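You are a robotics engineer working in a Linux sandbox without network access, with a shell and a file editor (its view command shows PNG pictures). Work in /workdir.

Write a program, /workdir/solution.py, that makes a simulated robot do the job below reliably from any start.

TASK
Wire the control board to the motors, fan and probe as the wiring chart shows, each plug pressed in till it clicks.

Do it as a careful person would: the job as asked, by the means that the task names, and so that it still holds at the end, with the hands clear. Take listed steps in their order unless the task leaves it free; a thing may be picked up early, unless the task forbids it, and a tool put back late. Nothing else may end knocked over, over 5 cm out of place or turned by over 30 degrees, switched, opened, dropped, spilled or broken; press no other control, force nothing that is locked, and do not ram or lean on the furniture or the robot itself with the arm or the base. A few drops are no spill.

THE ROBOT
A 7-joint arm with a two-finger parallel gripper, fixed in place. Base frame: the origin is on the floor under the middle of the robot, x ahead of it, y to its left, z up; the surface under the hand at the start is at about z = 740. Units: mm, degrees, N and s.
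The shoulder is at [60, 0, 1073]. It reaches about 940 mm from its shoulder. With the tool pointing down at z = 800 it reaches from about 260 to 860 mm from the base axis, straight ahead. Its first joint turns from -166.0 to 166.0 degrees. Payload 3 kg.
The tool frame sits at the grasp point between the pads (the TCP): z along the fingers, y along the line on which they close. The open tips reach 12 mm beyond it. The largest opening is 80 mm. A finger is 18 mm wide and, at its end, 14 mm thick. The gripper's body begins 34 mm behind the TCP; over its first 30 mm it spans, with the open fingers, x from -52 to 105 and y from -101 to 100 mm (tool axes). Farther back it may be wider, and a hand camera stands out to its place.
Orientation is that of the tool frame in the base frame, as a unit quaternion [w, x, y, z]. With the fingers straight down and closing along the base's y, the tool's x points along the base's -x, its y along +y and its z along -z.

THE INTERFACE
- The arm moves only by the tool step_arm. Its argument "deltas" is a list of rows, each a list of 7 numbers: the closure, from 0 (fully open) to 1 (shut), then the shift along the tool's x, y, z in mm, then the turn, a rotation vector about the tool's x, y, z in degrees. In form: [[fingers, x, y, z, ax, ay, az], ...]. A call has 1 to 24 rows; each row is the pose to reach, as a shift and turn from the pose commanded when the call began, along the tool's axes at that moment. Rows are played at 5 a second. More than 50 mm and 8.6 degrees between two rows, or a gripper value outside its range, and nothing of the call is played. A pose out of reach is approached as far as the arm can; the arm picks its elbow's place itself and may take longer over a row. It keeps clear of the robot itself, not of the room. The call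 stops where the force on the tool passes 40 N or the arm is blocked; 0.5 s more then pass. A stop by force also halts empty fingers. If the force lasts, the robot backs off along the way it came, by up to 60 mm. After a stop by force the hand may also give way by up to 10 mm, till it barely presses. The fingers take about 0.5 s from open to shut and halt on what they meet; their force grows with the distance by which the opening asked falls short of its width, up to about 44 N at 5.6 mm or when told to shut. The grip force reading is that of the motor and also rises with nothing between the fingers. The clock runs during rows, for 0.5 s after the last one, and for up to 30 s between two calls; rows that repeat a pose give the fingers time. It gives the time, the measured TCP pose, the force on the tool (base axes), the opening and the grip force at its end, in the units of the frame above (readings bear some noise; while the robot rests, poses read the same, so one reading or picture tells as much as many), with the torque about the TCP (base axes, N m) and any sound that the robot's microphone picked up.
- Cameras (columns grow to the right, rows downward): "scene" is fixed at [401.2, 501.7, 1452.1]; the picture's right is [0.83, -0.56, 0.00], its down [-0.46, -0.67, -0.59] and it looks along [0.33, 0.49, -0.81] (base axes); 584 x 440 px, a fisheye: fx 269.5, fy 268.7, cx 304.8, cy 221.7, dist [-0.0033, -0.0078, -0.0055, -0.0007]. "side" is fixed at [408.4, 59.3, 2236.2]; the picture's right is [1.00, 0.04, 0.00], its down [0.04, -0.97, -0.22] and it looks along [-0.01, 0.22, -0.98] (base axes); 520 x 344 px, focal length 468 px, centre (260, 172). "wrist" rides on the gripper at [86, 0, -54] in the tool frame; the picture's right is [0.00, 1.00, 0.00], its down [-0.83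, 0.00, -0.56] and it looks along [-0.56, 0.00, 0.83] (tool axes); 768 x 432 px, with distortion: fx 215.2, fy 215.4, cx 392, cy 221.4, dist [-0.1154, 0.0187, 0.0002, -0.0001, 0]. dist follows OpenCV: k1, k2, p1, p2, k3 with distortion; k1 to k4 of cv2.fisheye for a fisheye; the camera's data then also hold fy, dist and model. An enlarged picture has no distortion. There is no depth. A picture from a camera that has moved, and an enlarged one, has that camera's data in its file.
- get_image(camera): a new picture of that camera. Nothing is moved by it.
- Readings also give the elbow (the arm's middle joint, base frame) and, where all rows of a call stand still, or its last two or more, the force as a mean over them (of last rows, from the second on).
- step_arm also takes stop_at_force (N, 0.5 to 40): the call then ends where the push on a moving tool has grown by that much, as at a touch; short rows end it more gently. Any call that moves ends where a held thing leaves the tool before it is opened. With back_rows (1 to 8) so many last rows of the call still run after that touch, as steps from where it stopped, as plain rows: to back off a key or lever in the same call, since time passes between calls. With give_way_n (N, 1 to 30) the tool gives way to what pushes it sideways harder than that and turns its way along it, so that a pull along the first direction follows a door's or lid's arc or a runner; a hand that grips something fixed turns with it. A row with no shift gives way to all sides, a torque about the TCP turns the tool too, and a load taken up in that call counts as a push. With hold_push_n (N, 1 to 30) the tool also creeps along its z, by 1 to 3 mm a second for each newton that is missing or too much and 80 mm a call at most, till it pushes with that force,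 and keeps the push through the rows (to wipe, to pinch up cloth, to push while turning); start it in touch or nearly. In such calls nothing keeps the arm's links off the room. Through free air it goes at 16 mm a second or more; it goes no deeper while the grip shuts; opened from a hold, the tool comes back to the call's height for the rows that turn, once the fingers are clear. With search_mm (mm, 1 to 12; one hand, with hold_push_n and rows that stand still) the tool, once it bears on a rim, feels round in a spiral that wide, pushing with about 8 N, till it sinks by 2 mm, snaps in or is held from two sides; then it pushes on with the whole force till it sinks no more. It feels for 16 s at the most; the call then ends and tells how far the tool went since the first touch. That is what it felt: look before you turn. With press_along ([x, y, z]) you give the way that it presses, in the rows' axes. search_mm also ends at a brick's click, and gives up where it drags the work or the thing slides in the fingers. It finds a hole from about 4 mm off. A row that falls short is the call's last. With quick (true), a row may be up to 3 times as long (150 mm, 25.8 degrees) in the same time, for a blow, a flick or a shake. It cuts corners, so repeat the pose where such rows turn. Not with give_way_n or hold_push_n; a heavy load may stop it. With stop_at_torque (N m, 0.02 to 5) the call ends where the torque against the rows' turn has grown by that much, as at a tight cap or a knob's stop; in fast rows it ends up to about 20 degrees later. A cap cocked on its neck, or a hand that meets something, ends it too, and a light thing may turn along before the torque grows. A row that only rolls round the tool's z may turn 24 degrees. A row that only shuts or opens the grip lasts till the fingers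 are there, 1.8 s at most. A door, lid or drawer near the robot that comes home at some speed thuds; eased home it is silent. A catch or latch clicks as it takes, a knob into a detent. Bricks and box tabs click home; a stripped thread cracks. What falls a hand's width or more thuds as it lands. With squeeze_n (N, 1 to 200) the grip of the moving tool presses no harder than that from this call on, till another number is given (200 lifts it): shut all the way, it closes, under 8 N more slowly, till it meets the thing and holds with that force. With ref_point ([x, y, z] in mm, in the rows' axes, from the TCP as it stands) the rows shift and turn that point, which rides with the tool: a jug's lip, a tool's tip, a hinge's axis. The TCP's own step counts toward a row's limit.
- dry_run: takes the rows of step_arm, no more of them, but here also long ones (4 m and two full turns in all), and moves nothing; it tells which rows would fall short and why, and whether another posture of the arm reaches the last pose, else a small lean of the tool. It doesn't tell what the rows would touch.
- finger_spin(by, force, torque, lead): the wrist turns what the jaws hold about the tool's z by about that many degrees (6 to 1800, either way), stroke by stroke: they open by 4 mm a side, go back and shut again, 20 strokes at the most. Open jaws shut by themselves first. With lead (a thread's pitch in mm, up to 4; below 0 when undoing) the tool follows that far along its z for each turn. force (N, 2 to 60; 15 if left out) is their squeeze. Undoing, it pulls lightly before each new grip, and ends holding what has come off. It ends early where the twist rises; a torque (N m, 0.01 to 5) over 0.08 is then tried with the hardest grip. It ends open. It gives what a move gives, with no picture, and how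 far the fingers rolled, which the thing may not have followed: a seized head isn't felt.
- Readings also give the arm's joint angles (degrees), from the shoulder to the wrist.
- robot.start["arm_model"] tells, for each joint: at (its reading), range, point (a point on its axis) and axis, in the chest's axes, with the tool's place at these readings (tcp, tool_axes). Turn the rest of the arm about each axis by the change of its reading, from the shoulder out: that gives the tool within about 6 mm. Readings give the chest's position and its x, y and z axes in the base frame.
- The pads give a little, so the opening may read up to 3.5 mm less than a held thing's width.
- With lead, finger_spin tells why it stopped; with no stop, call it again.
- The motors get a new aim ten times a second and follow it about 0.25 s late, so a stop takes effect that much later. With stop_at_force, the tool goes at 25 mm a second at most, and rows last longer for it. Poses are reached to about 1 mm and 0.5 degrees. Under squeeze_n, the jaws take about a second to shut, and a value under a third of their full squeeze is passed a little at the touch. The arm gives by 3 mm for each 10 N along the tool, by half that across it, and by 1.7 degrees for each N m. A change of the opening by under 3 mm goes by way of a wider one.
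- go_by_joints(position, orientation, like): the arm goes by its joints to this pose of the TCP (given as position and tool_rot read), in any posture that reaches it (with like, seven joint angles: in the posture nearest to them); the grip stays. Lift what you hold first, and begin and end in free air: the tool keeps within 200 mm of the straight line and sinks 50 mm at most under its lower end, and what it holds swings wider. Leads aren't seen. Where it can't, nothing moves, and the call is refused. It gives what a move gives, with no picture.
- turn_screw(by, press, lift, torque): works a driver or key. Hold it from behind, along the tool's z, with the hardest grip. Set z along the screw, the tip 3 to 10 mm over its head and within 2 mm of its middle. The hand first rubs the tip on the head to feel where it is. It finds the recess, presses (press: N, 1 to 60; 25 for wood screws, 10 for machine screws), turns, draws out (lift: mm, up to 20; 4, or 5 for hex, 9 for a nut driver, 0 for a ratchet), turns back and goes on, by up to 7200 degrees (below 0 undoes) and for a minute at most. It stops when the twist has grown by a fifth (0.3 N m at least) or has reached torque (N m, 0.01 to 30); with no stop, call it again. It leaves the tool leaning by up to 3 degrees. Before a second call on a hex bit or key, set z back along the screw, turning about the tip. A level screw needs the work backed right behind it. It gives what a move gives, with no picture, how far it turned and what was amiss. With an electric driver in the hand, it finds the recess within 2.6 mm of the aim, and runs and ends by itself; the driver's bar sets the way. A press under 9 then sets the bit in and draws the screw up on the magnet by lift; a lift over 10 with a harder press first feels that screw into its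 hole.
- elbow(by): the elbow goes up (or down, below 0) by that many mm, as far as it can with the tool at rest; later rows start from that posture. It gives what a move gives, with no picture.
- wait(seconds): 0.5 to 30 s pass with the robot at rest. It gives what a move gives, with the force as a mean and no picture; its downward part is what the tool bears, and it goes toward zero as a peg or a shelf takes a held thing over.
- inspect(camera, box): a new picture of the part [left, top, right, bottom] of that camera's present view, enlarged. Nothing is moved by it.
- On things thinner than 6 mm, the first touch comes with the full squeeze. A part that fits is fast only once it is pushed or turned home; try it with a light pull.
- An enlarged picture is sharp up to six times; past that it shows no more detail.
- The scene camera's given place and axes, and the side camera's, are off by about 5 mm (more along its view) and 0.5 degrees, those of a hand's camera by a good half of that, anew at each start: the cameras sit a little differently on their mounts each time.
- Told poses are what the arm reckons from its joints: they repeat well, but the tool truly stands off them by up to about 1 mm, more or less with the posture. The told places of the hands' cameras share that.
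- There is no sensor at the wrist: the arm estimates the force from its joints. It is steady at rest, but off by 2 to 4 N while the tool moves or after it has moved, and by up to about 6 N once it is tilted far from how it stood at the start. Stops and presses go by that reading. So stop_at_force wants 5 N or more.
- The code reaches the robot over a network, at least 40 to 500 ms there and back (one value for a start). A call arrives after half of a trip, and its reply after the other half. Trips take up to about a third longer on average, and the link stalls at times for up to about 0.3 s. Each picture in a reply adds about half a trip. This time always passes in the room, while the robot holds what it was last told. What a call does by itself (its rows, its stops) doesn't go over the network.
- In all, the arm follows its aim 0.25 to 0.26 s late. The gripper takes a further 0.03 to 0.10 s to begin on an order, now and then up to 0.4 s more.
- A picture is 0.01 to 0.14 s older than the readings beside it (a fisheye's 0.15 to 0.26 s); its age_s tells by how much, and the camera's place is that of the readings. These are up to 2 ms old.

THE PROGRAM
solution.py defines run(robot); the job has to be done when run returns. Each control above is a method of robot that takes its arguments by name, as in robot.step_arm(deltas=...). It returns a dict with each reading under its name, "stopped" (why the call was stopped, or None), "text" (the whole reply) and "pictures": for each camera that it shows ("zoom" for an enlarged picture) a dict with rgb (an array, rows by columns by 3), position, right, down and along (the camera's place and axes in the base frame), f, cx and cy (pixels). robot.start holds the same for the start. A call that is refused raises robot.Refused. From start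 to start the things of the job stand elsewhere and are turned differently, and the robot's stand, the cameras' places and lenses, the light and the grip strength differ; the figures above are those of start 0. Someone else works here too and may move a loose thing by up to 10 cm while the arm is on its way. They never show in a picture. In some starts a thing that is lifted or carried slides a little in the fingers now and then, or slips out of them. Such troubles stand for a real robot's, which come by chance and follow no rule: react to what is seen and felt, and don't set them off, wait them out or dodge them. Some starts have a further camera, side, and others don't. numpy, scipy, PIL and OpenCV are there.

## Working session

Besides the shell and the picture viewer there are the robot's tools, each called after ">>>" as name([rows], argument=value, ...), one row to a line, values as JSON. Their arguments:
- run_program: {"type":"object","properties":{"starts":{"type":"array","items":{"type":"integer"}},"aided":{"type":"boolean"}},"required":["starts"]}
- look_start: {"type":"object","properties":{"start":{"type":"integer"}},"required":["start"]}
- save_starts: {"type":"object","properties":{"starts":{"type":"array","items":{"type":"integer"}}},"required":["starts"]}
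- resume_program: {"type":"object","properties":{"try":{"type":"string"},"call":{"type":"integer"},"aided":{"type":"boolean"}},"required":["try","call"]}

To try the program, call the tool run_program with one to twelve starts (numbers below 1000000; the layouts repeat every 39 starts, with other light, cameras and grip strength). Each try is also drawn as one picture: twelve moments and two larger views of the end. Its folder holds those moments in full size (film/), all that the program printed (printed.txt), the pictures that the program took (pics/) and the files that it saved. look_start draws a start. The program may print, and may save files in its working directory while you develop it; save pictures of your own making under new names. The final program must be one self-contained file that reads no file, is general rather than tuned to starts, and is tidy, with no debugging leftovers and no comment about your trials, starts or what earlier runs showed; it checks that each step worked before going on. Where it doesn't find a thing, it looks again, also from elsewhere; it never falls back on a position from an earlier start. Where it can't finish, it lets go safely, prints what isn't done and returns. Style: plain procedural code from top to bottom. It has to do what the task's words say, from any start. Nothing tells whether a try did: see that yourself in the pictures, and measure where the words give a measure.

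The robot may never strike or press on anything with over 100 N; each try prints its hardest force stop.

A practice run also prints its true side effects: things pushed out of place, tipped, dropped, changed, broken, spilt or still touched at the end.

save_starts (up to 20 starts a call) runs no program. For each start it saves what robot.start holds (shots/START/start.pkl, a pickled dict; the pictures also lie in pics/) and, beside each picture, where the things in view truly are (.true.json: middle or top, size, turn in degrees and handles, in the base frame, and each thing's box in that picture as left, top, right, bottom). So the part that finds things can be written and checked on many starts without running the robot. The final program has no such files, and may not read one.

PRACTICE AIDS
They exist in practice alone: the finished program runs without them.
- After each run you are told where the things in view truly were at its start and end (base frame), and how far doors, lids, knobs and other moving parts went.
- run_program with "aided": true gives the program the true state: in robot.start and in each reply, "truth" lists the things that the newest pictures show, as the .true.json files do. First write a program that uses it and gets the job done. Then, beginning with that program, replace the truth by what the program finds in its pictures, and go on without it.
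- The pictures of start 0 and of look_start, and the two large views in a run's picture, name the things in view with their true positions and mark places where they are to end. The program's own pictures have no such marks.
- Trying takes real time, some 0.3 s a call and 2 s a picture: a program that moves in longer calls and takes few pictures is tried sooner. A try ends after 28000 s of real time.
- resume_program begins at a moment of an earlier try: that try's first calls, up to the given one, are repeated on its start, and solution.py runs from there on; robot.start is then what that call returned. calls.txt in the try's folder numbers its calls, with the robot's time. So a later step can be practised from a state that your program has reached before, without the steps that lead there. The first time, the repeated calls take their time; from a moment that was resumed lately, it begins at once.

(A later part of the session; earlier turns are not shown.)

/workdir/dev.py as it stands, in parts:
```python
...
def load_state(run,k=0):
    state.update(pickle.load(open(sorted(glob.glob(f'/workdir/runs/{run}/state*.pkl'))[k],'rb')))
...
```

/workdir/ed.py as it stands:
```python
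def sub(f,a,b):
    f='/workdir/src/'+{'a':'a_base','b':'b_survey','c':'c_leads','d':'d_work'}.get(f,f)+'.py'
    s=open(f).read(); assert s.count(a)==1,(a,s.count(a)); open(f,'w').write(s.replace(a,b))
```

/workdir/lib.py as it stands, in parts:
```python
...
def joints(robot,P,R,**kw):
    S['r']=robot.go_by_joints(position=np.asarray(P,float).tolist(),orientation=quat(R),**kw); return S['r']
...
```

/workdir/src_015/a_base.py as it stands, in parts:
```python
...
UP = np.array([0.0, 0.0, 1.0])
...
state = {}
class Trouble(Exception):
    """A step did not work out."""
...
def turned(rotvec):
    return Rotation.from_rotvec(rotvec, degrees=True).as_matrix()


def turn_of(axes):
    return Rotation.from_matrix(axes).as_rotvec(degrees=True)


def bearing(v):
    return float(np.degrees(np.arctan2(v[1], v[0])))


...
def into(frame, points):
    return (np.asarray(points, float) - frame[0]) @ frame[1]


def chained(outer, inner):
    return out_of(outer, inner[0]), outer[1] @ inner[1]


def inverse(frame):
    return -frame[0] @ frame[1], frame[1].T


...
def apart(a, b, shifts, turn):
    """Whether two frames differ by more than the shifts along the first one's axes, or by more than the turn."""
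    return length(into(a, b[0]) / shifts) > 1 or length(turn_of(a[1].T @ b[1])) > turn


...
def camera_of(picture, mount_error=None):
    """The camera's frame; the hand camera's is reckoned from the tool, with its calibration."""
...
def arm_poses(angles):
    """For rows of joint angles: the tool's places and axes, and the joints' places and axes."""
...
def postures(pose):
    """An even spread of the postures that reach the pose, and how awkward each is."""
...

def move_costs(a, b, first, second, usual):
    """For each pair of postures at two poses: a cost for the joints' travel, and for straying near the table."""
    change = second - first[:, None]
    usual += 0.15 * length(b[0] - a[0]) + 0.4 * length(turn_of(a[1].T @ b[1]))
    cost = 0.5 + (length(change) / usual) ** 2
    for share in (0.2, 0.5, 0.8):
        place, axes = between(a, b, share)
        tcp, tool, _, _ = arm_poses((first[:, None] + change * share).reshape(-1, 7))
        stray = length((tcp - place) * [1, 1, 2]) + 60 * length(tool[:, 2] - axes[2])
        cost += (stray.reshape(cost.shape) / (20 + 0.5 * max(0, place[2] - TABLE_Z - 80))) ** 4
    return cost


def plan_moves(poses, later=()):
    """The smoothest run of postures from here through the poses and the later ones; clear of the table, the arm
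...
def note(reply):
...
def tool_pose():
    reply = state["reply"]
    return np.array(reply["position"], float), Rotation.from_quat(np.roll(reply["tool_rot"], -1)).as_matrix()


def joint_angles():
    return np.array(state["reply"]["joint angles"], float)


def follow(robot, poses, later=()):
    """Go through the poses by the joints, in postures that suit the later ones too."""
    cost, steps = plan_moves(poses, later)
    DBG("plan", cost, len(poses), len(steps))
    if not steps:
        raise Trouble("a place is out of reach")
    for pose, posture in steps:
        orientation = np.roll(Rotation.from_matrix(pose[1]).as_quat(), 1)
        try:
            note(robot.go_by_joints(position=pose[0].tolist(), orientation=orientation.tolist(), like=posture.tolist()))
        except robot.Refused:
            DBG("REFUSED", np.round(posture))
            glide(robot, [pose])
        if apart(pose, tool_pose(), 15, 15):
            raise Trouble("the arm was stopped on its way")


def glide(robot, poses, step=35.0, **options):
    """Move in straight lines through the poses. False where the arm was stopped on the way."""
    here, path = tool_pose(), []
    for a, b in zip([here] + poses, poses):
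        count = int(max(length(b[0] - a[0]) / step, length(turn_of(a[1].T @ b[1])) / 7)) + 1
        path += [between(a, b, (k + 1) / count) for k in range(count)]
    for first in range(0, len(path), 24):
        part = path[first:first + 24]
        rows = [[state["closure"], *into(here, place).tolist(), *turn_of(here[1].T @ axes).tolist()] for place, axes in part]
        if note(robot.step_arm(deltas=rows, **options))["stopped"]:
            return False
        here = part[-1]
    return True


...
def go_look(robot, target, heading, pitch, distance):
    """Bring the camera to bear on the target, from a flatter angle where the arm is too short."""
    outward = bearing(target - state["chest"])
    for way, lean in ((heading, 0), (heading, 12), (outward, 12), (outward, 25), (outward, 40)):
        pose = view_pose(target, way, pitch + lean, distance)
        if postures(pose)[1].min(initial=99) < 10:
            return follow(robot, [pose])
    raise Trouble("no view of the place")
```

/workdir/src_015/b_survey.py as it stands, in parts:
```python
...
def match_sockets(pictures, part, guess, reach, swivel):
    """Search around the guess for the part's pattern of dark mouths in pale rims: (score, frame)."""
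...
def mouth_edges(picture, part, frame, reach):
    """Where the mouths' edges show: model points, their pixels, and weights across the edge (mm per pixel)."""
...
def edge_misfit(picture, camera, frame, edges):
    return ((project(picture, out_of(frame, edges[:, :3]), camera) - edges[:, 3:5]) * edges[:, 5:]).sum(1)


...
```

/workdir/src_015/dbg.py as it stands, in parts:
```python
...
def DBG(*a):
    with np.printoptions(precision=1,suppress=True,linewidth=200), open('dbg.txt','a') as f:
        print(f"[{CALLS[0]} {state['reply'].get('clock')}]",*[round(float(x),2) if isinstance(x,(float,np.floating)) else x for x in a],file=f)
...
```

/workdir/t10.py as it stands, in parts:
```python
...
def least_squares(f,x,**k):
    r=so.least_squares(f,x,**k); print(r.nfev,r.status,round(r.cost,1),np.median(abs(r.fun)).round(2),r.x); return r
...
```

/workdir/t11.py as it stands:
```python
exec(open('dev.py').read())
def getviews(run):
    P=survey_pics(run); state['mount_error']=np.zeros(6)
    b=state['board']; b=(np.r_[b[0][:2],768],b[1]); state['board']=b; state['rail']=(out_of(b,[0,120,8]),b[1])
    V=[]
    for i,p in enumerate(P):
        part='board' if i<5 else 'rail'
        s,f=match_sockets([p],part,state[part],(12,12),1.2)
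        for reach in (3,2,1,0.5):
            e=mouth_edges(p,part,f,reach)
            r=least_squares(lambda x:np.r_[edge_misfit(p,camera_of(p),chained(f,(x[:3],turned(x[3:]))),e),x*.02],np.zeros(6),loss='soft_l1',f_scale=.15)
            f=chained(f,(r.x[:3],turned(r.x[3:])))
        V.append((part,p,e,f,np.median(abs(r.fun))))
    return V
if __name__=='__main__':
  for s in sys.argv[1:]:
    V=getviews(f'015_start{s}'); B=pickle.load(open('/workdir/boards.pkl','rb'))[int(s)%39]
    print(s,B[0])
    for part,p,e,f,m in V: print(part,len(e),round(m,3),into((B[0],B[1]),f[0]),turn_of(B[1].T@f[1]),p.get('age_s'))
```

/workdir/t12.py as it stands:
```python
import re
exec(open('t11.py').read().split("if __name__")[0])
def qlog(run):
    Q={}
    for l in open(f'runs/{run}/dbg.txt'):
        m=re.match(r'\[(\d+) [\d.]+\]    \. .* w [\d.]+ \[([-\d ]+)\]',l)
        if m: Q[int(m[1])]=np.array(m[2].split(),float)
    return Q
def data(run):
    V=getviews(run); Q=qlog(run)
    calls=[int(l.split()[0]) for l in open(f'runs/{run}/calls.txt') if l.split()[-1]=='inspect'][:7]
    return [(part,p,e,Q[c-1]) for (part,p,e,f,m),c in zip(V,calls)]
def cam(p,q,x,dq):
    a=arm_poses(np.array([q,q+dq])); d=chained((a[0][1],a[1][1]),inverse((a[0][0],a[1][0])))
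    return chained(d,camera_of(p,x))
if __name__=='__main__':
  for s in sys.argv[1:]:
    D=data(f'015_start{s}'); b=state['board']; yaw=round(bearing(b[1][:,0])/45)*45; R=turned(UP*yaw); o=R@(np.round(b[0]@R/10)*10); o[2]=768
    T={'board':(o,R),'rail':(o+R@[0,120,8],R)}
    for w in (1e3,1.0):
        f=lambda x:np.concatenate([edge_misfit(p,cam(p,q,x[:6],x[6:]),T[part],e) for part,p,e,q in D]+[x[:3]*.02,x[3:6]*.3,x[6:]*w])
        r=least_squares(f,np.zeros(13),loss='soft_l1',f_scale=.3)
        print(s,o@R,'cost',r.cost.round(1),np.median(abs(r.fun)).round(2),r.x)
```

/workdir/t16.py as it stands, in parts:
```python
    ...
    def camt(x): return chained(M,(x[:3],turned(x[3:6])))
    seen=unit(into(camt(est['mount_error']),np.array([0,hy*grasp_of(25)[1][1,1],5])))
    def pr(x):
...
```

```bash
cd /workdir && python - <<'E'
from ed import sub
import re
def between_(f,a,b,new):
    f='/workdir/src/'+f+'.py'; s=open(f).read(); i=s.index(a); j=s.index(b,i); open(f,'w').write(s[:i]+new+s[j:])
open('ed.py','a').write('''
def span(f,a,b,new):
    f='/workdir/src/'+{'a':'a_base','b':'b_survey','c':'c_leads','d':'d_work'}.get(f,f)+'.py'
    s=open(f).read(); i=s.index(a); j=s.index(b,i+1); open(f,'w').write(s[:i]+new+s[j:])
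''')
between_('a_base','def follow(','def glide(','''def swing_to(robot, pose, posture, splits=3):
    """One move by the joints. Where the arm finds no way, it is made in halves, and a short one in a straight line."""
    orientation = np.roll(Rotation.from_matrix(pose[1]).as_quat(), 1)
    try:
        note(robot.go_by_joints(position=pose[0].tolist(), orientation=orientation.tolist(), like=posture.tolist()))
    except robot.Refused:
        DBG("REFUSED", np.round(posture))
        if splits and np.abs(posture - joint_angles()).max() > 35:
            halfway = (posture + joint_angles()) / 2
            tcp, axes, _, _ = arm_poses(halfway[None])
            swing_to(robot, (tcp[0], axes[0]), halfway, splits - 1)
            swing_to(robot, pose, posture, splits - 1)
        else:
            glide(robot, [pose])
    if apart(pose, tool_pose(), 15, 15):
        raise Trouble("the arm was stopped on its way")


def follow(robot, poses, later=()):
    """Go through the poses by the joints, in postures that suit the later ones too."""
    cost, steps = plan_moves(poses, later)
    DBG("plan", cost, len(poses), len(steps))
    if not steps:
        raise Trouble("a place is out of reach")
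    for pose, posture in steps:
        swing_to(robot, pose, posture)


''')
sub('a','''def move_costs(''','''def strain(pose):
    """How awkward the best posture for the pose is; 99 where there is none."""
    return postures(pose)[1].min(initial=99)


def move_costs(''')
sub('a','if postures(pose)[1].min(initial=99) < 10:','if strain(pose) < 10:')
E
cat > t19.py <<'E'
exec(open('t12.py').read().split("if __name__=='__main__':\n")[0])
ALL=pickle.load(open('cal.pkl','rb'))
def sighted(picture,part,frame):
    for reach in (3.0,2.0,1.0,0.5):
        edges=mouth_edges(picture,part,frame,reach)
        moved=lambda x:chained(frame,(x[:3],turned(UP*x[3])))
        fit=least_squares(lambda x:np.r_[edge_misfit(picture,camera_of(picture),moved(x),edges),x*.02],np.zeros(4),loss='soft_l1',f_scale=.15)
        frame=moved(fit.x)
    return frame,len(edges),np.median(abs(fit.fun))
for s,(D,T,PR,est,st) in ALL.items():
    run=f'015_start{s}'; load_state(run,0); state.update(T); state['mount_error']=np.zeros(6)
    V=[]
    for part,p,e,q in D:
        f,n,m=sighted(p,part,match_sockets([p],part,state[part],(12,12),1.2)[1]); V.append((part,p,chained(inverse(camera_of(p)),f)))
        if s in('50','53'): print('    ',part,n,round(m,2),into(T[part],f[0]),round(bearing(f[1][:,0])-bearing(T[part][1][:,0]),2))
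    def misfit(x):
        F={'board':chained(T['board'],(x[6:9],turned(UP*x[9]))),'rail':chained(T['rail'],(x[10:13],turned(UP*x[13])))}
        o=[]
        for part,p,seen in V:
            d=chained(inverse(F[part]),chained(camera_of(p,x),seen)); o.append(np.r_[d[0],turn_of(d[1])[2]*2])
        return np.r_[np.ravel(o),x[:3]*.15,x[3:6]*1.2]
    r=least_squares(misfit,np.zeros(14),loss='soft_l1',f_scale=1.0)
    print(s,r.cost.round(2),r.x.round(1),'| old',into(T['board'],est['board'][0]).round(1),into(T['rail'],est['rail'][0]).round(1))
E
python t19.py
```

```text
40 3.45 [-2.8 -1.4  2.2  0.1  0.4 -0.2  0.6  0.2  1.1  0.  -1.7  0.4  1.1  0.2] | old [-0.6  0.4  1.9] [-3.2  0.2  1.4]
74 1.07 [ 0.  -0.4 -3.9 -0.  -0.1  0.3 -0.8  1.5  0.9  0.3 -0.8  1.9  0.4  0.3] | old [-0.2  1.1  0.6] [-0.1  1.1  0.3]
65 0.73 [-1.4 -0.7 -2.2 -0.   0.1  0.1  0.1  2.1  1.5 -0.1  0.7  2.2  1.4  0.1] | old [0.7 1.3 0.9] [0.6 1.6 0.6]
83 0.47 [ 0.5  4.3 -0.  -0.1 -0.   0.  -0.3  1.9  0.7 -0.1 -0.2  2.4  0.8 -0.1] | old [ 0.3  0.9 -0.2] [ 0.3  1.7 -0.5]
107 0.62 [ 0.1 -0.2 -3.9  0.1  0.2 -0.1  0.7 -0.3  0.6 -0.1  1.2  0.3  0.5  0. ] | old [0.4 1.  0.1] [ 0.6  1.8 -0.1]
114 0.33 [ 1.7 -1.3  1.  -0.1 -0.  -0.   0.6  1.5  0.9  0.1  0.4  1.9  0.4  0. ] | old [-0.6  0.8  0.7] [-0.7  1.1  0.3]
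     board 144 0.22 [-0.54  4.29  1.26] 0.07
     board 119 0.24 [ 2.13  1.33 -1.23] 0.03
     board 144 0.1 [-0.17  3.1   2.73] 0.1
     board 144 0.16 [-4.48  1.59 -0.69] 0.11
     board 120 0.05 [-3.62 -2.25  1.07] 0.07
     rail 95 0.2 [-0.33  3.49  2.56] 0.09
     rail 96 0.17 [-0.1   3.97  2.52] 0.03
53 0.59 [ 1.1 -3.1 -0.4  0.1 -0.1  0.1 -1.3  0.7  0.1  0.  -1.1  1.3 -0.1 -0. ] | old [0.1 0.2 0.4] [-0.1  0.7 -0.1]
     board 90 0.31 [ 3.31 -0.87 -2.93] -0.02
     board 65 0.22 [-2.59 -1.   -0.6 ] 0.71
     board 89 0.08 [ 2.92 -0.51 -1.98] -0.07
     board 87 0.23 [5.71 3.55 0.49] 0.05
     board 90 0.08 [ 0.75  5.87 -1.08] 0.34
     rail 94 0.18 [ 3.32 -0.01 -3.17] 0.24
     rail 94 0.17 [ 3.22 -0.07 -2.25] 0.19
50 2.32 [ 0.7  3.7 -1.3 -0.2  0.3  0.2  1.3  1.9  1.   0.1  1.5  1.5  1.4  0.3] | old [-0.   1.6  0.1] [-0.1  1.4  0.7]
```

```bash
cd /workdir && ls && wc -l src/*.py && cat mk.sh && cat src/a_base.py
```

```text
boards.pkl
cal.pkl
dev.py
e1.py
e2.py
e3.py
e4.py
e5.py
e6.py
ed.py
ev.sh
kin.py
lay.pkl
lay.py
lg.sh
lib.py
m1.npy
m1.py
mk.sh
mont.py
mv.py
pics
res.py
runs
shots
solution.py
src
src_009
src_012
src_015
start0
sv.py
t1.py
t10.py
t11.py
t12.py
t13.py
t14.py
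t15.py
t16.py
t17.py
t18.py
t19.py
t2.py
t3.py
t4.py
t5.py
t6.py
t7.py
t8.py
t9.py
v
  356 src/a_base.py
  181 src/b_survey.py
  177 src/c_leads.py
  456 src/d_work.py
   28 src/dbg.py
 1198 total
cd /workdir; cat src/a_base.py src/dbg.py src/[b-z]_*.py $1 > solution.py; python -c "import solution"
"""Wire the control board to the motors, the fan and the probe as the wiring chart shows."""
import cv2
import numpy as np
from scipy import ndimage
from scipy.optimize import least_squares, linear_sum_assignment
from scipy.sparse.csgraph import dijkstra
from scipy.spatial import cKDTree
from scipy.spatial.transform import Rotation

UP = np.array([0.0, 0.0, 1.0])
TABLE_Z = 740.0

# The parts, in mm. A frame is (origin, axes); for the board and the rail, x runs to the right and y away
# from the robot, and the origin lies amid the row of socket mouths.
BOARD_MOUTH_Z, RAIL_MOUTH_Z = 28.0, 36.0
BOARD_SOCKETS = {"X": (-45, 0), "Y": (-15, 0), "Z": (15, 0), "FEED": (45, 0), "FAN": (-58, -40), "PROBE": (58, -40)}
PLUG_WIDTH = {"X": 15, "Y": 15, "Z": 15, "FEED": 15, "FAN": 11, "PROBE": 13}
NAMES = list(BOARD_SOCKETS)
ENDS = [(name, part) for name in NAMES for part in ("rail", "board")]
ROUNDING = 0.8
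PAD_GIVE = 0.9
RAIL_SOCKETS = ((-180, 11), (-108, 15), (-36, 15), (36, 15), (108, 15), (180, 13))
LEANS = {"rail": (25, 15, 35, 45), "board": (45, 48, 51)}
HAND_BOXES = (((-20, -101, -50), (20, 101, -34)), ((-32, -103, -105), (32, 103, -45)), ((-52, -15, -90), (-20, 15, -46)),
              ((70, -15, -85), (106, 15, -49)), ((30, -15, -105), (106, 15, -65)), ((-55, -55, -260), (55, 55, -105)))

state = {}


class Trouble(Exception):
    """A step did not work out."""


# ---------------------------------------------------------------- geometry

def unit(v):
    v = np.asarray(v, float)
    return v / np.maximum(np.linalg.norm(v, axis=-1, keepdims=True), 1e-9)


def length(v):
    return np.linalg.norm(v, axis=-1)


def turned(rotvec):
    return Rotation.from_rotvec(rotvec, degrees=True).as_matrix()


def turn_of(axes):
    return Rotation.from_matrix(axes).as_rotvec(degrees=True)


def bearing(v):
    return float(np.degrees(np.arctan2(v[1], v[0])))


def toward(angle):
    return np.array([np.cos(np.radians(angle)), np.sin(np.radians(angle)), 0.0])


def wrapped(angle):
    return (angle + 180) % 360 - 180


def out_of(frame, points):
    return frame[0] + np.asarray(points, float) @ frame[1].T


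def into(frame, points):
    return (np.asarray(points, float) - frame[0]) @ frame[1]


def chained(outer, inner):
    return out_of(outer, inner[0]), outer[1] @ inner[1]


def inverse(frame):
    return -frame[0] @ frame[1], frame[1].T


def shifted(frame, by):
    return frame[0] + by, frame[1]


def at_level(frame, z):
    return np.r_[frame[0][:2], z], frame[1]


def between(a, b, share):
    return a[0] + (b[0] - a[0]) * share, a[1] @ turned(turn_of(a[1].T @ b[1]) * share)


def apart(a, b, shifts, turn):
    """Whether two frames differ by more than the shifts along the first one's axes, or by more than the turn."""
    return length(into(a, b[0]) / shifts) > 1 or length(turn_of(a[1].T @ b[1])) > turn


def tool_axes(heading, pitch):
    """The hand camera looks toward the heading; a positive pitch swings the fingers that way too."""
    return turned(UP * heading) @ turned([0, 180 - pitch, 0])


def grid(*ranges):
    return np.stack(np.meshgrid(*ranges, indexing="ij"), -1).astype(float)


# ---------------------------------------------------------------- cameras

def camera_of(picture, mount_error=None):
    """The camera's frame; the hand camera's is reckoned from the tool, with its calibration."""
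    axes = np.array([picture["right"], picture["down"], picture["along"]]).T
    if "tool" not in picture:
        return np.array(picture["position"], float), axes
    error = state["mount_error"] if mount_error is None else mount_error
    return chained((picture["tool"][0], axes), (state["mount"][0] @ state["mount"][1] + error[:3], turned(error[3:6])))


def project(picture, points, camera=None):
    """Pixels of points in the base frame; what lies behind the lens falls far outside the picture."""
    seen = into(camera or camera_of(picture), points)
    flat = seen[..., :2] / np.maximum(seen[..., 2:], 1e-3)
    r = length(flat)[..., None] + 1e-9
    k = picture.get("dist")
    if picture.get("model") == "fisheye":
        t = np.arctan(r)
        flat = flat * t * (1 + k[0] * t ** 2 + k[1] * t ** 4 + k[2] * t ** 6 + k[3] * t ** 8) / r
    elif k is not None:
        r = np.minimum(r, 5)
        flat = flat * (1 + k[0] * r ** 2 + k[1] * r ** 4 + k[4] * r ** 6)
    pixels = flat * [picture["f"], picture.get("fy", picture["f"])] + [picture["cx"], picture["cy"]]
    return np.where(seen[..., 2:] > 1, np.clip(pixels, -9999, 9999), -9999)


def in_view(picture, pixels, rim=1):
    rows, columns = picture["rgb"].shape[:2]
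    return ((pixels >= rim) & (pixels <= np.array([columns, rows]) - 1 - rim)).all(-1)


def sample(image, pixels):
    return ndimage.map_coordinates(np.asarray(image, np.float32), [pixels[..., 1], pixels[..., 0]], order=1)


def unwarp(picture, points):
    pixels = project(picture, points).astype(np.float32)
    return cv2.remap(picture["rgb"], pixels[..., 0], pixels[..., 1], cv2.INTER_LINEAR)


def blurred(image, sigma):
    return cv2.GaussianBlur(np.asarray(image, np.float32), (0, 0), sigma)


def photo(robot, points=None):
    """A picture from the hand: the whole view, or enlarged around the points."""
    if points is None:
        return dict(robot.get_image(camera="wrist")["pictures"]["wrist"], tool=tool_pose())
    lens = state["lens"]
    size = np.array(lens["rgb"].shape[1::-1])
    pixels = np.clip(project(lens, np.reshape(points, (-1, 3)), chained(tool_pose(), state["mount"])), 0, size)
    half = size / 2 * np.clip((np.ptp(pixels, axis=0) / size).max(), 1 / 6, 1)
    middle = np.clip((pixels.min(0) + pixels.max(0)) / 2, half, size - half)
    box = [int(v) for v in np.r_[middle - half, middle + half]]
    return dict(robot.inspect(camera="wrist", box=box)["pictures"]["zoom"], tool=tool_pose())


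def around(point, reach):
    return point + np.vstack([np.eye(3), -np.eye(3)]) * reach


def view_pose(target, heading, pitch, distance):
    """The tool pose that has the target well in view, beside the fingers."""
    axes = tool_axes(heading, pitch)
    return target - axes @ (state["mount"][0] + unit([-0.45, 0, 0.89]) * distance), axes


# ---------------------------------------------------------------- the arm

def arm_poses(angles):
    """For rows of joint angles: the tool's places and axes, and the joints' places and axes."""
    model = state["arm"]
    axes = np.tile(np.eye(3), (len(angles), 1, 1))
    offset = np.tile(state["chest"], (len(angles), 1))
    places, ways = [], []
    for turn, point, way in zip(np.radians(angles - model["at"]).T, np.array(model["point"]), unit(model["axis"])):
        places.append(axes @ point + offset)
        ways.append(axes @ way)
        cross, turn = np.cross(np.eye(3), way), turn[:, None, None]
        axes = axes @ (np.eye(3) + np.sin(turn) * cross + (1 - np.cos(turn)) * (cross @ cross))
        offset = places[-1] - axes @ point
    return axes @ model["tcp"] + offset, axes @ np.transpose(model["tool_axes"]), np.stack(places, 1), np.stack(ways, 1)


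def jacobians(tcp, places, ways):
    return np.concatenate([np.cross(ways, tcp[:, None] - places) / 300, ways], 2).transpose(0, 2, 1)


def joint_room(angles):
    limits = np.array(state["arm"]["range"])
    return np.minimum(angles - limits[:, 0], limits[:, 1] - angles).min(-1)


def solve_arm(pose, angles, slack):
    """Joint angles that reach the pose, sought from each row: within the limits, the elbow up and off the mast."""
    for _ in range(20):
        tcp, axes, places, ways = arm_poses(angles)
        miss = np.c_[(pose[0] - tcp) / 300, np.radians(turn_of(pose[1] @ axes.transpose(0, 2, 1)))]
        if np.abs(miss).max() < 3e-4:
            break
        jacobian = jacobians(tcp, places, ways)
        square = jacobian @ jacobian.transpose(0, 2, 1) + 1e-3 * np.eye(6)
        step = np.degrees(jacobian.transpose(0, 2, 1) @ np.linalg.solve(square, miss[..., None]))[..., 0]
        angles = angles + step * np.minimum(1, 25 / np.abs(step).max(1, keepdims=True).clip(1e-9))
    middle = np.mean(state["arm"]["range"], 1)
    angles = wrapped(angles - middle) + middle
    x, y, z = places[:, 3].T + 3 * slack
    upright = (z > TABLE_Z + 280) & (x > np.where(y > 0, -70, -150)) & (np.abs(angles[:, 2]) < 95 + slack)
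    unfolded = (angles[:, 3] > 30) & (angles[:, 3] < 165 + slack)
    return angles[(np.abs(miss).max(1) < 2e-3) & (joint_room(angles) > 3 - slack) & upright & unfolded]


def postures(pose):
    """An even spread of the postures that reach the pose, and how awkward each is."""
    azimuth, chance = bearing(pose[0] - state["chest"]), np.random.default_rng(0)
    angles = solve_arm(pose, chance.uniform([azimuth - 90, -10, -70, 50, -160, -20, -200],
                                            [azimuth + 90, 80, 70, 150, 160, 100, 110], (100, 7)), 20)
    if len(angles):
        angles = solve_arm(pose, chance.choice(angles, 300) + chance.normal(0, 20, (300, 7)), 0)
    if not len(angles):
        return angles, np.zeros(0)
    tcp, _, places, ways = arm_poses(angles)
    freedom = np.linalg.svd(jacobians(tcp, places, ways), compute_uv=False)[:, -1]
    behind = np.maximum(0, np.where(places[:, 3, 1] > 0, 100, 20) - places[:, 3, 0])
    cost = (12 / joint_room(angles)) ** 2 + (0.06 / freedom) ** 2 + (angles[:, 2] / 80) ** 2 + (behind / 90) ** 2
    kept = []
    for k in np.argsort(cost):
        if length(angles[kept] - angles[k]).min(initial=99) > 13:
            kept.append(k)
    return angles[kept], cost[kept]


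def strain(pose):
    """How awkward the best posture for the pose is; 99 where there is none."""
    return postures(pose)[1].min(initial=99)


def move_costs(a, b, first, second, usual):
    """For each pair of postures at two poses: a cost for the joints' travel, and for straying near the table."""
    change = second - first[:, None]
    usual += 0.15 * length(b[0] - a[0]) + 0.4 * length(turn_of(a[1].T @ b[1]))
    cost = 0.5 + (length(change) / usual) ** 2
    for share in (0.2, 0.5, 0.8):
        place, axes = between(a, b, share)
        tcp, tool, _, _ = arm_poses((first[:, None] + change * share).reshape(-1, 7))
        stray = length((tcp - place) * [1, 1, 2]) + 60 * length(tool[:, 2] - axes[2])
        cost += (stray.reshape(cost.shape) / (20 + 0.5 * max(0, place[2] - TABLE_Z - 80))) ** 4
    return cost


def plan_moves(poses, later=()):
    """The smoothest run of postures from here through the poses and the later ones; clear of the table, the arm
    may change its posture on the spot. Returns the cost and the (pose, posture) steps, without the later ones."""
    stops = [tool_pose(), tool_pose(), *poses, *later]
    layers = [(joint_angles()[None], 0)] + [postures(pose) for pose in stops[1:]]
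    layer_of = np.concatenate([np.full(len(layer[0]), k) for k, layer in enumerate(layers)])
    links = [(0, 2)] + [(k - 1, k) for k in range(1, len(stops))]
    links += [(k, k) for k in range(1, len(stops)) if stops[k][0][2] > TABLE_Z + 65]
    graph = np.zeros((len(layer_of), len(layer_of)))
    for a, b in links:
        costs = move_costs(stops[a], stops[b], layers[a][0], layers[b][0], 150 if a < b == 2 else 60)
        graph[np.ix_(layer_of == a, layer_of == b)] = costs + layers[b][1]
    total, previous = dijkstra(graph, indices=0, return_predecessors=True)
    total[layer_of < len(stops) - 1] = np.inf
    angles, node, steps = np.vstack([layer[0] for layer in layers]), total.argmin(), []
    while node > 0:
        if layer_of[node] < len(poses) + 2:
            steps.insert(0, (stops[layer_of[node]], angles[node]))
        node = previous[node]
    return total.min(), steps


def note(reply):
    state["reply"] = reply
    state["heard"] += str(reply.get("heard", ""))
    DBGREPLY(reply)
    if state["held width"] and abs(reply["gripper_width"] - state["held width"]) > 1.5:
        state["held width"] = None
        raise Trouble("the plug slipped from the fingers")
    return reply


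def tool_pose():
    reply = state["reply"]
    return np.array(reply["position"], float), Rotation.from_quat(np.roll(reply["tool_rot"], -1)).as_matrix()


def joint_angles():
    return np.array(state["reply"]["joint angles"], float)


def swing_to(robot, pose, posture, splits=3):
    """One move by the joints. Where the arm finds no way, it is made in halves, and a short one in a straight line."""
    orientation = np.roll(Rotation.from_matrix(pose[1]).as_quat(), 1)
    try:
        note(robot.go_by_joints(position=pose[0].tolist(), orientation=orientation.tolist(), like=posture.tolist()))
    except robot.Refused:
        DBG("REFUSED", np.round(posture))
        if splits and np.abs(posture - joint_angles()).max() > 35:
            halfway = (posture + joint_angles()) / 2
            tcp, axes, _, _ = arm_poses(halfway[None])
            swing_to(robot, (tcp[0], axes[0]), halfway, splits - 1)
            swing_to(robot, pose, posture, splits - 1)
        else:
            glide(robot, [pose])
    if apart(pose, tool_pose(), 15, 15):
        raise Trouble("the arm was stopped on its way")


def follow(robot, poses, later=()):
    """Go through the poses by the joints, in postures that suit the later ones too."""
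    cost, steps = plan_moves(poses, later)
    DBG("plan", cost, len(poses), len(steps))
    if not steps:
        raise Trouble("a place is out of reach")
    for pose, posture in steps:
        swing_to(robot, pose, posture)


def glide(robot, poses, step=35.0, **options):
    """Move in straight lines through the poses. False where the arm was stopped on the way."""
    here, path = tool_pose(), []
    for a, b in zip([here] + poses, poses):
        count = int(max(length(b[0] - a[0]) / step, length(turn_of(a[1].T @ b[1])) / 7)) + 1
        path += [between(a, b, (k + 1) / count) for k in range(count)]
    for first in range(0, len(path), 24):
        part = path[first:first + 24]
        rows = [[state["closure"], *into(here, place).tolist(), *turn_of(here[1].T @ axes).tolist()] for place, axes in part]
        if note(robot.step_arm(deltas=rows, **options))["stopped"]:
            return False
        here = part[-1]
    return True


def set_fingers(robot, opening):
    state["closure"] = 1 - opening / 80
    note(robot.step_arm(deltas=[[state["closure"], 0, 0, 0, 0, 0, 0]] * 2))


def go_look(robot, target, heading, pitch, distance):
    """Bring the camera to bear on the target, from a flatter angle where the arm is too short."""
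    outward = bearing(target - state["chest"])
    for way, lean in ((heading, 0), (heading, 12), (outward, 12), (outward, 25), (outward, 40)):
        pose = view_pose(target, way, pitch + lean, distance)
        if strain(pose) < 10:
            return follow(robot, [pose])
    raise Trouble("no view of the place")
```

```bash
cd /workdir && cat src/dbg.py src/b_survey.py
```

```text
import pickle
CALLS=[0]; LIMIT=[620]; PICS=[]
def DBG(*a):
    with np.printoptions(precision=1,suppress=True,linewidth=200), open('dbg.txt','a') as f:
        print(f"[{CALLS[0]} {state['reply'].get('clock')}]",*[round(float(x),2) if isinstance(x,(float,np.floating)) else x for x in a],file=f)
def DBGREPLY(r):
    x={k:v for k,v in r.items() if k not in ('stopped','text','clock','position','tool_rot','wrist_force','mean force','moment','gripper_width','gripper_force','joint angles','elbow',"joints allow a turn about the tool's z of",'chest position','chest axes','pictures','truth')}
    DBG('   .',into(state['board'],r['position'])+[0,0,28] if 'board' in state else '','F',np.array(r['wrist_force']),'w',r['gripper_width'],np.round(r['joint angles']).astype(int),*(['STOP',r['stopped']] if r['stopped'] else []),*(['EXTRA',x] if x else []))
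def DBGPIC(robot,tag):
    for cam in ('scene','wrist'):
        cv2.imwrite(f's{CALLS[0]:03d}_{tag}.jpg',robot.get_image(camera=cam)['pictures'][cam]['rgb'][...,::-1])
def DBGMAP(im,pictures):
    cv2.imwrite(f'm{CALLS[0]:03d}.jpg',np.ascontiguousarray(im.swapaxes(0,1)[::-1,:,::-1]))
    pickle.dump([dict(p,rgb=cv2.imencode('.png',p['rgb'])[1]) for p in pictures],open(f'o{CALLS[0]:03d}.pkl','wb'))
def DBGKEEP(tag,p,*more):
    pickle.dump((tag,dict(p,rgb=cv2.imencode('.png',p['rgb'])[1]),more),open(f'k{CALLS[0]:03d}_{tag}.pkl','wb'))
def DBGSTATE():
    DBG('STATE'); pickle.dump({k:v for k,v in state.items()},open(f'state{CALLS[0]:03d}.pkl','wb'))
class DBGRobot:
    def __init__(s,r): s.r=r; s.start=r.start; s.Refused=r.Refused
    def __getattr__(s,n):
        def f(**k):
            CALLS[0]+=1; s.n=s.__dict__.get('n',0)+1
            if s.n>LIMIT[0]: raise RuntimeError('call limit')
            return getattr(s.r,n)(**k)
        return f


# ---------------------------------------------------------------- the board and the rail

def mouths_of(part):
    """(frame, plug width) of each socket: x along the mouth, z out of it."""
    if part == "board":
        return [((np.array([x, y, 0.0]), np.eye(3)), PLUG_WIDTH[name]) for name, (x, y) in BOARD_SOCKETS.items()]
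    return [((np.array([x, 0.0, 0.0]), turned([90, 0, 0])), width) for x, width in RAIL_SOCKETS]


def board_guesses(picture):
    """Green patches of about the board's size, as (misfit, frame)."""
    cells = grid(np.arange(-300, 950, 2.5), np.arange(-950, 950, 2.5), [TABLE_Z + 18])[:, :, 0]
    red, green, blue = unwarp(picture, cells).astype(np.float32).transpose(2, 0, 1) + 1
    mask = (green > 1.35 * red) & (green > 1.1 * blue) & (blue > 0.9 * red) & (green > 25)
    mask = cv2.morphologyEx(mask.astype(np.uint8), cv2.MORPH_CLOSE, np.ones((5, 5)))
    guesses = []
    for outline in cv2.findContours(mask, cv2.RETR_EXTERNAL, cv2.CHAIN_APPROX_SIMPLE)[0]:
        corners = cells[outline[:, 0, 1], outline[:, 0, 0], :2].astype(np.float32)
        (x, y), (long, short), angle = cv2.minAreaRect(corners)
        if long < short:
            long, short, angle = short, long, angle + 90
        if toward(angle + 90)[:2] @ [x, y] < 0:
            angle += 180
        misfit = abs(long - 150) + abs(short - 95)
        if misfit < 70:
            middle = np.array([x, y, TABLE_Z + BOARD_MOUTH_Z])
            guesses.append((misfit, (middle + toward(angle + 90) * 27, turned(UP * angle))))
    return guesses


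def match_sockets(pictures, part, guess, reach, swivel):
    """Search around the guess for the part's pattern of dark mouths in pale rims: (score, frame)."""
    cells = grid(np.arange(-reach[0] - 185, reach[0] + 186), np.arange(-reach[1] - 70, reach[1] + 71), [0])[:, :, 0]
    facing = mouths_of(part)[0][0][1]
    scores = {width: 0 for width in (11, 13, 15)}
    for picture in pictures:
        red, camera = blurred(picture["rgb"][..., 0], 1.0), camera_of(picture)

        def shade(x, y):
            return sample(red, project(picture, out_of(guess, cells + facing @ [x, y, 0]), camera))

        long_sides = np.min([shade(x, y) for x in (-3, 3) for y in (-6, 6)], 0)
        for width in scores:
            rim = np.min([long_sides, shade(-width / 2 - 0.4, 0), shade(width / 2 + 0.4, 0)], 0)
            hole = np.max([shade(x * (width / 2 - 3), y) for x in (-1, 1) for y in (-1.5, 1.5)], 0)
            scores[width] += np.clip((rim - hole) / (rim + hole + 20), 0, 0.4) / len(pictures)
    best = 0.0, guess
    shifts = grid(np.arange(-reach[0], reach[0] + 1), np.arange(-reach[1], reach[1] + 1), [0]).reshape(-1, 3)
    for angle in np.arange(-swivel, swivel + 0.1, 0.4):
        axes = turned(UP * angle)
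        total = sum(sample(scores[width], (shifts + axes @ mouth[0] - cells[0, 0])[:, 1::-1])
                    for mouth, width in mouths_of(part)) / 6
        if total.max() > best[0]:
            best = float(total.max()), chained(guess, (shifts[total.argmax()], axes))
    return best


def mouth_edges(picture, part, frame, reach):
    """Where the mouths' edges show: model points, their pixels, and weights across the edge (mm per pixel)."""
    light = blurred(picture["rgb"][..., 0], 0.8) ** 2
    camera = camera_of(picture)
    steps = np.linspace(-reach, reach, 41)
    found = [np.zeros((0, 7))]
    for mouth, width in mouths_of(part):
        half = np.array([width / 2 - 1.12, 3.88, 0])
        outward = np.repeat([[1, 0, 0], [-1, 0, 0], [0, 1, 0], [0, -1, 0]], 6, 0)
        along = outward[:, [1, 0, 2]]
        points = out_of(mouth, (outward + along * np.tile(np.linspace(-0.75, 0.75, 6), 4)[:, None]) * half)
        lines = points[:, None] + (outward @ mouth[1].T)[:, None] * steps[:, None]
        pixels = project(picture, out_of(frame, lines), camera)
        if not in_view(picture, pixels).all():
            continue
        profile = sample(light, pixels)
        peak = np.gradient(ndimage.gaussian_filter1d(profile, 2, axis=1), axis=1).argmax(1)
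        clear = (profile[:, -1] > 1.6 * profile[:, 0] + 100) & (peak > 1) & (peak < 39)
        tangent = project(picture, out_of(frame, points + along @ mouth[1].T * 0.1), camera) - pixels[:, 20]
        across = unit(tangent[:, ::-1] * [1, -1]) * length(out_of(frame, mouth[0]) - camera[0]) / picture["f"]
        if clear.sum() >= 14:
            found.append(np.c_[points, pixels[np.arange(24), peak], across][clear])
    return np.vstack(found)


def edge_misfit(picture, camera, frame, edges):
    return ((project(picture, out_of(frame, edges[:, :3]), camera) - edges[:, 3:5]) * edges[:, 5:]).sum(1)


def adjust(views):
    """Fit the seen parts' frames and the camera's seat on the hand to all (part, picture) views."""
    parts = sorted({part for part, _ in views})
    for reach in (3.0, 2.0, 1.0, 0.5):
        edges = [mouth_edges(picture, part, picture.pop("rough", state[part]), reach) for part, picture in views]

        def frames(x):
            return {part: chained(state[part], (move[:3], turned(UP * move[3])))
                    for part, move in zip(parts, x[6:].reshape(-1, 4))}

        def misfit(x):
            moved = frames(x)
            return np.concatenate([edge_misfit(picture, camera_of(picture, x), moved[part], seen)
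                                   for (part, picture), seen in zip(views, edges)]
                                  + [x[:3] * 0.02, x[3:6] * 0.3, x[6:] * 0.005])

        fit = least_squares(misfit, np.r_[state["mount_error"], np.zeros(4 * len(parts))], loss="soft_l1", f_scale=0.15)
        state.update(frames(fit.x), mount_error=fit.x[:6])
    DBG("adjust", [len(e) for e in edges], np.round(np.median(np.abs(fit.fun)), 3), np.round(fit.x[:6], 2))
    return all(sum(len(seen) >= 40 for (name, _), seen in zip(views, edges) if name == part) >= 2 for part in parts)


def board_outline(frame):
    return out_of(frame, grid([-78, 78], [-58, 18], [0]))


def ahead():
    """The bearing from the board to the rail."""
    return bearing(state["board"][1][:, 1])


def find_board(robot):
    pictures = list(robot.start["pictures"].values())
    azimuth = bearing(tool_pose()[0])
    for sweep in (0, -40, 40, -80, 80, 0):
        guesses = sorted((guess for picture in pictures for guess in board_guesses(picture)), key=lambda g: g[0])
        for _, guess in guesses[:3]:
            go_look(robot, out_of(guess, [0, -20, 0]), bearing(guess[1][:, 1]), -8, 230)
            picture = photo(robot, out_of(guess, grid([-110, 110], [-85, 45], [0])))
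            score, frame = match_sockets([picture], "board", guess, (40, 40), 16)
            DBG("board", round(score, 2), np.round(frame[0], 1), np.round(guess[0], 1))
            if score > 0.16:
                state["board"] = frame
                return [("board", picture)]
        go_look(robot, toward(azimuth + sweep) * 520 + UP * TABLE_Z, azimuth + sweep, -15, 380)
        pictures = [photo(robot), robot.get_image(camera="scene")["pictures"]["scene"]]
    raise Trouble("the control board was not found")


def add_view(robot, views, part, outline):
    picture = photo(robot, outline)
    score, frame = match_sockets([picture], part, state[part], (12, 12), 1.2)
    DBG("view", part, round(score, 2), np.round(frame[0] - state[part][0], 1))
    if score > 0.04:
        views.append((part, dict(picture, rough=frame)))


def survey(robot):
    """Find the board and the rail, and calibrate the hand camera on their sockets."""
    views = find_board(robot)
    for looks in (((-70, -40), (0, 15), (90, -40), (160, -15)), ((-30, 12), (30, -25), (95, 10))):
        for swivel, pitch in looks:
            go_look(robot, out_of(state["board"], [0, -20, 0]), ahead() + swivel, pitch, 190)
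            add_view(robot, views, "board", board_outline(state["board"]))
        if adjust(views):
            break
    else:
        raise Trouble("the board's sockets were not made out")
    guess = shifted(state["board"], toward(ahead()) * 125 + UP * (RAIL_MOUTH_Z - BOARD_MOUTH_Z))
    for pitch, distance in ((20, 220), (12, 190), (27, 250)):
        pictures = []
        for side in (100, -100):
            go_look(robot, out_of(guess, [side, 0, 0]), ahead(), pitch, distance)
            pictures.append(photo(robot, out_of(guess, grid([side - 160, side + 160], [-40, 40], [0]))))
        score, state["rail"] = match_sockets(pictures, "rail", guess, (120, 60), 12)
        DBG("rail", round(score, 2))
        if score > 0.06 and adjust(views + [("rail", picture) for picture in pictures]):
            break
    else:
        raise Trouble("the rail's sockets were not made out")
    state["table"] = (state["board"][0][2] - BOARD_MOUTH_Z + state["rail"][0][2] - RAIL_MOUTH_Z) / 2
    DBG("frames", np.round(state["board"][0], 2), round(ahead(), 2), np.round(into(state["board"], state["rail"][0]), 2), round(bearing(state["rail"][1][:, 1]) - ahead(), 2))
    return pictures


def begin(robot):
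    start = robot.start
    state.clear()
    state.update(reply=start, arm=start["arm_model"], chest=np.array(start["chest position"], float),
                 mount_error=np.zeros(6), closure=0.0, heard="", white=np.ones(3), hues=np.array([46, 134, 220, 272, 3, 20]))
    state.update({"held width": None, "plugged": set(), "misses": dict.fromkeys(NAMES, 0)})
    state["lens"] = start["pictures"].get("wrist") or robot.get_image(camera="wrist")["pictures"]["wrist"]
    state["mount"] = chained(inverse(tool_pose()), camera_of(state["lens"]))
```

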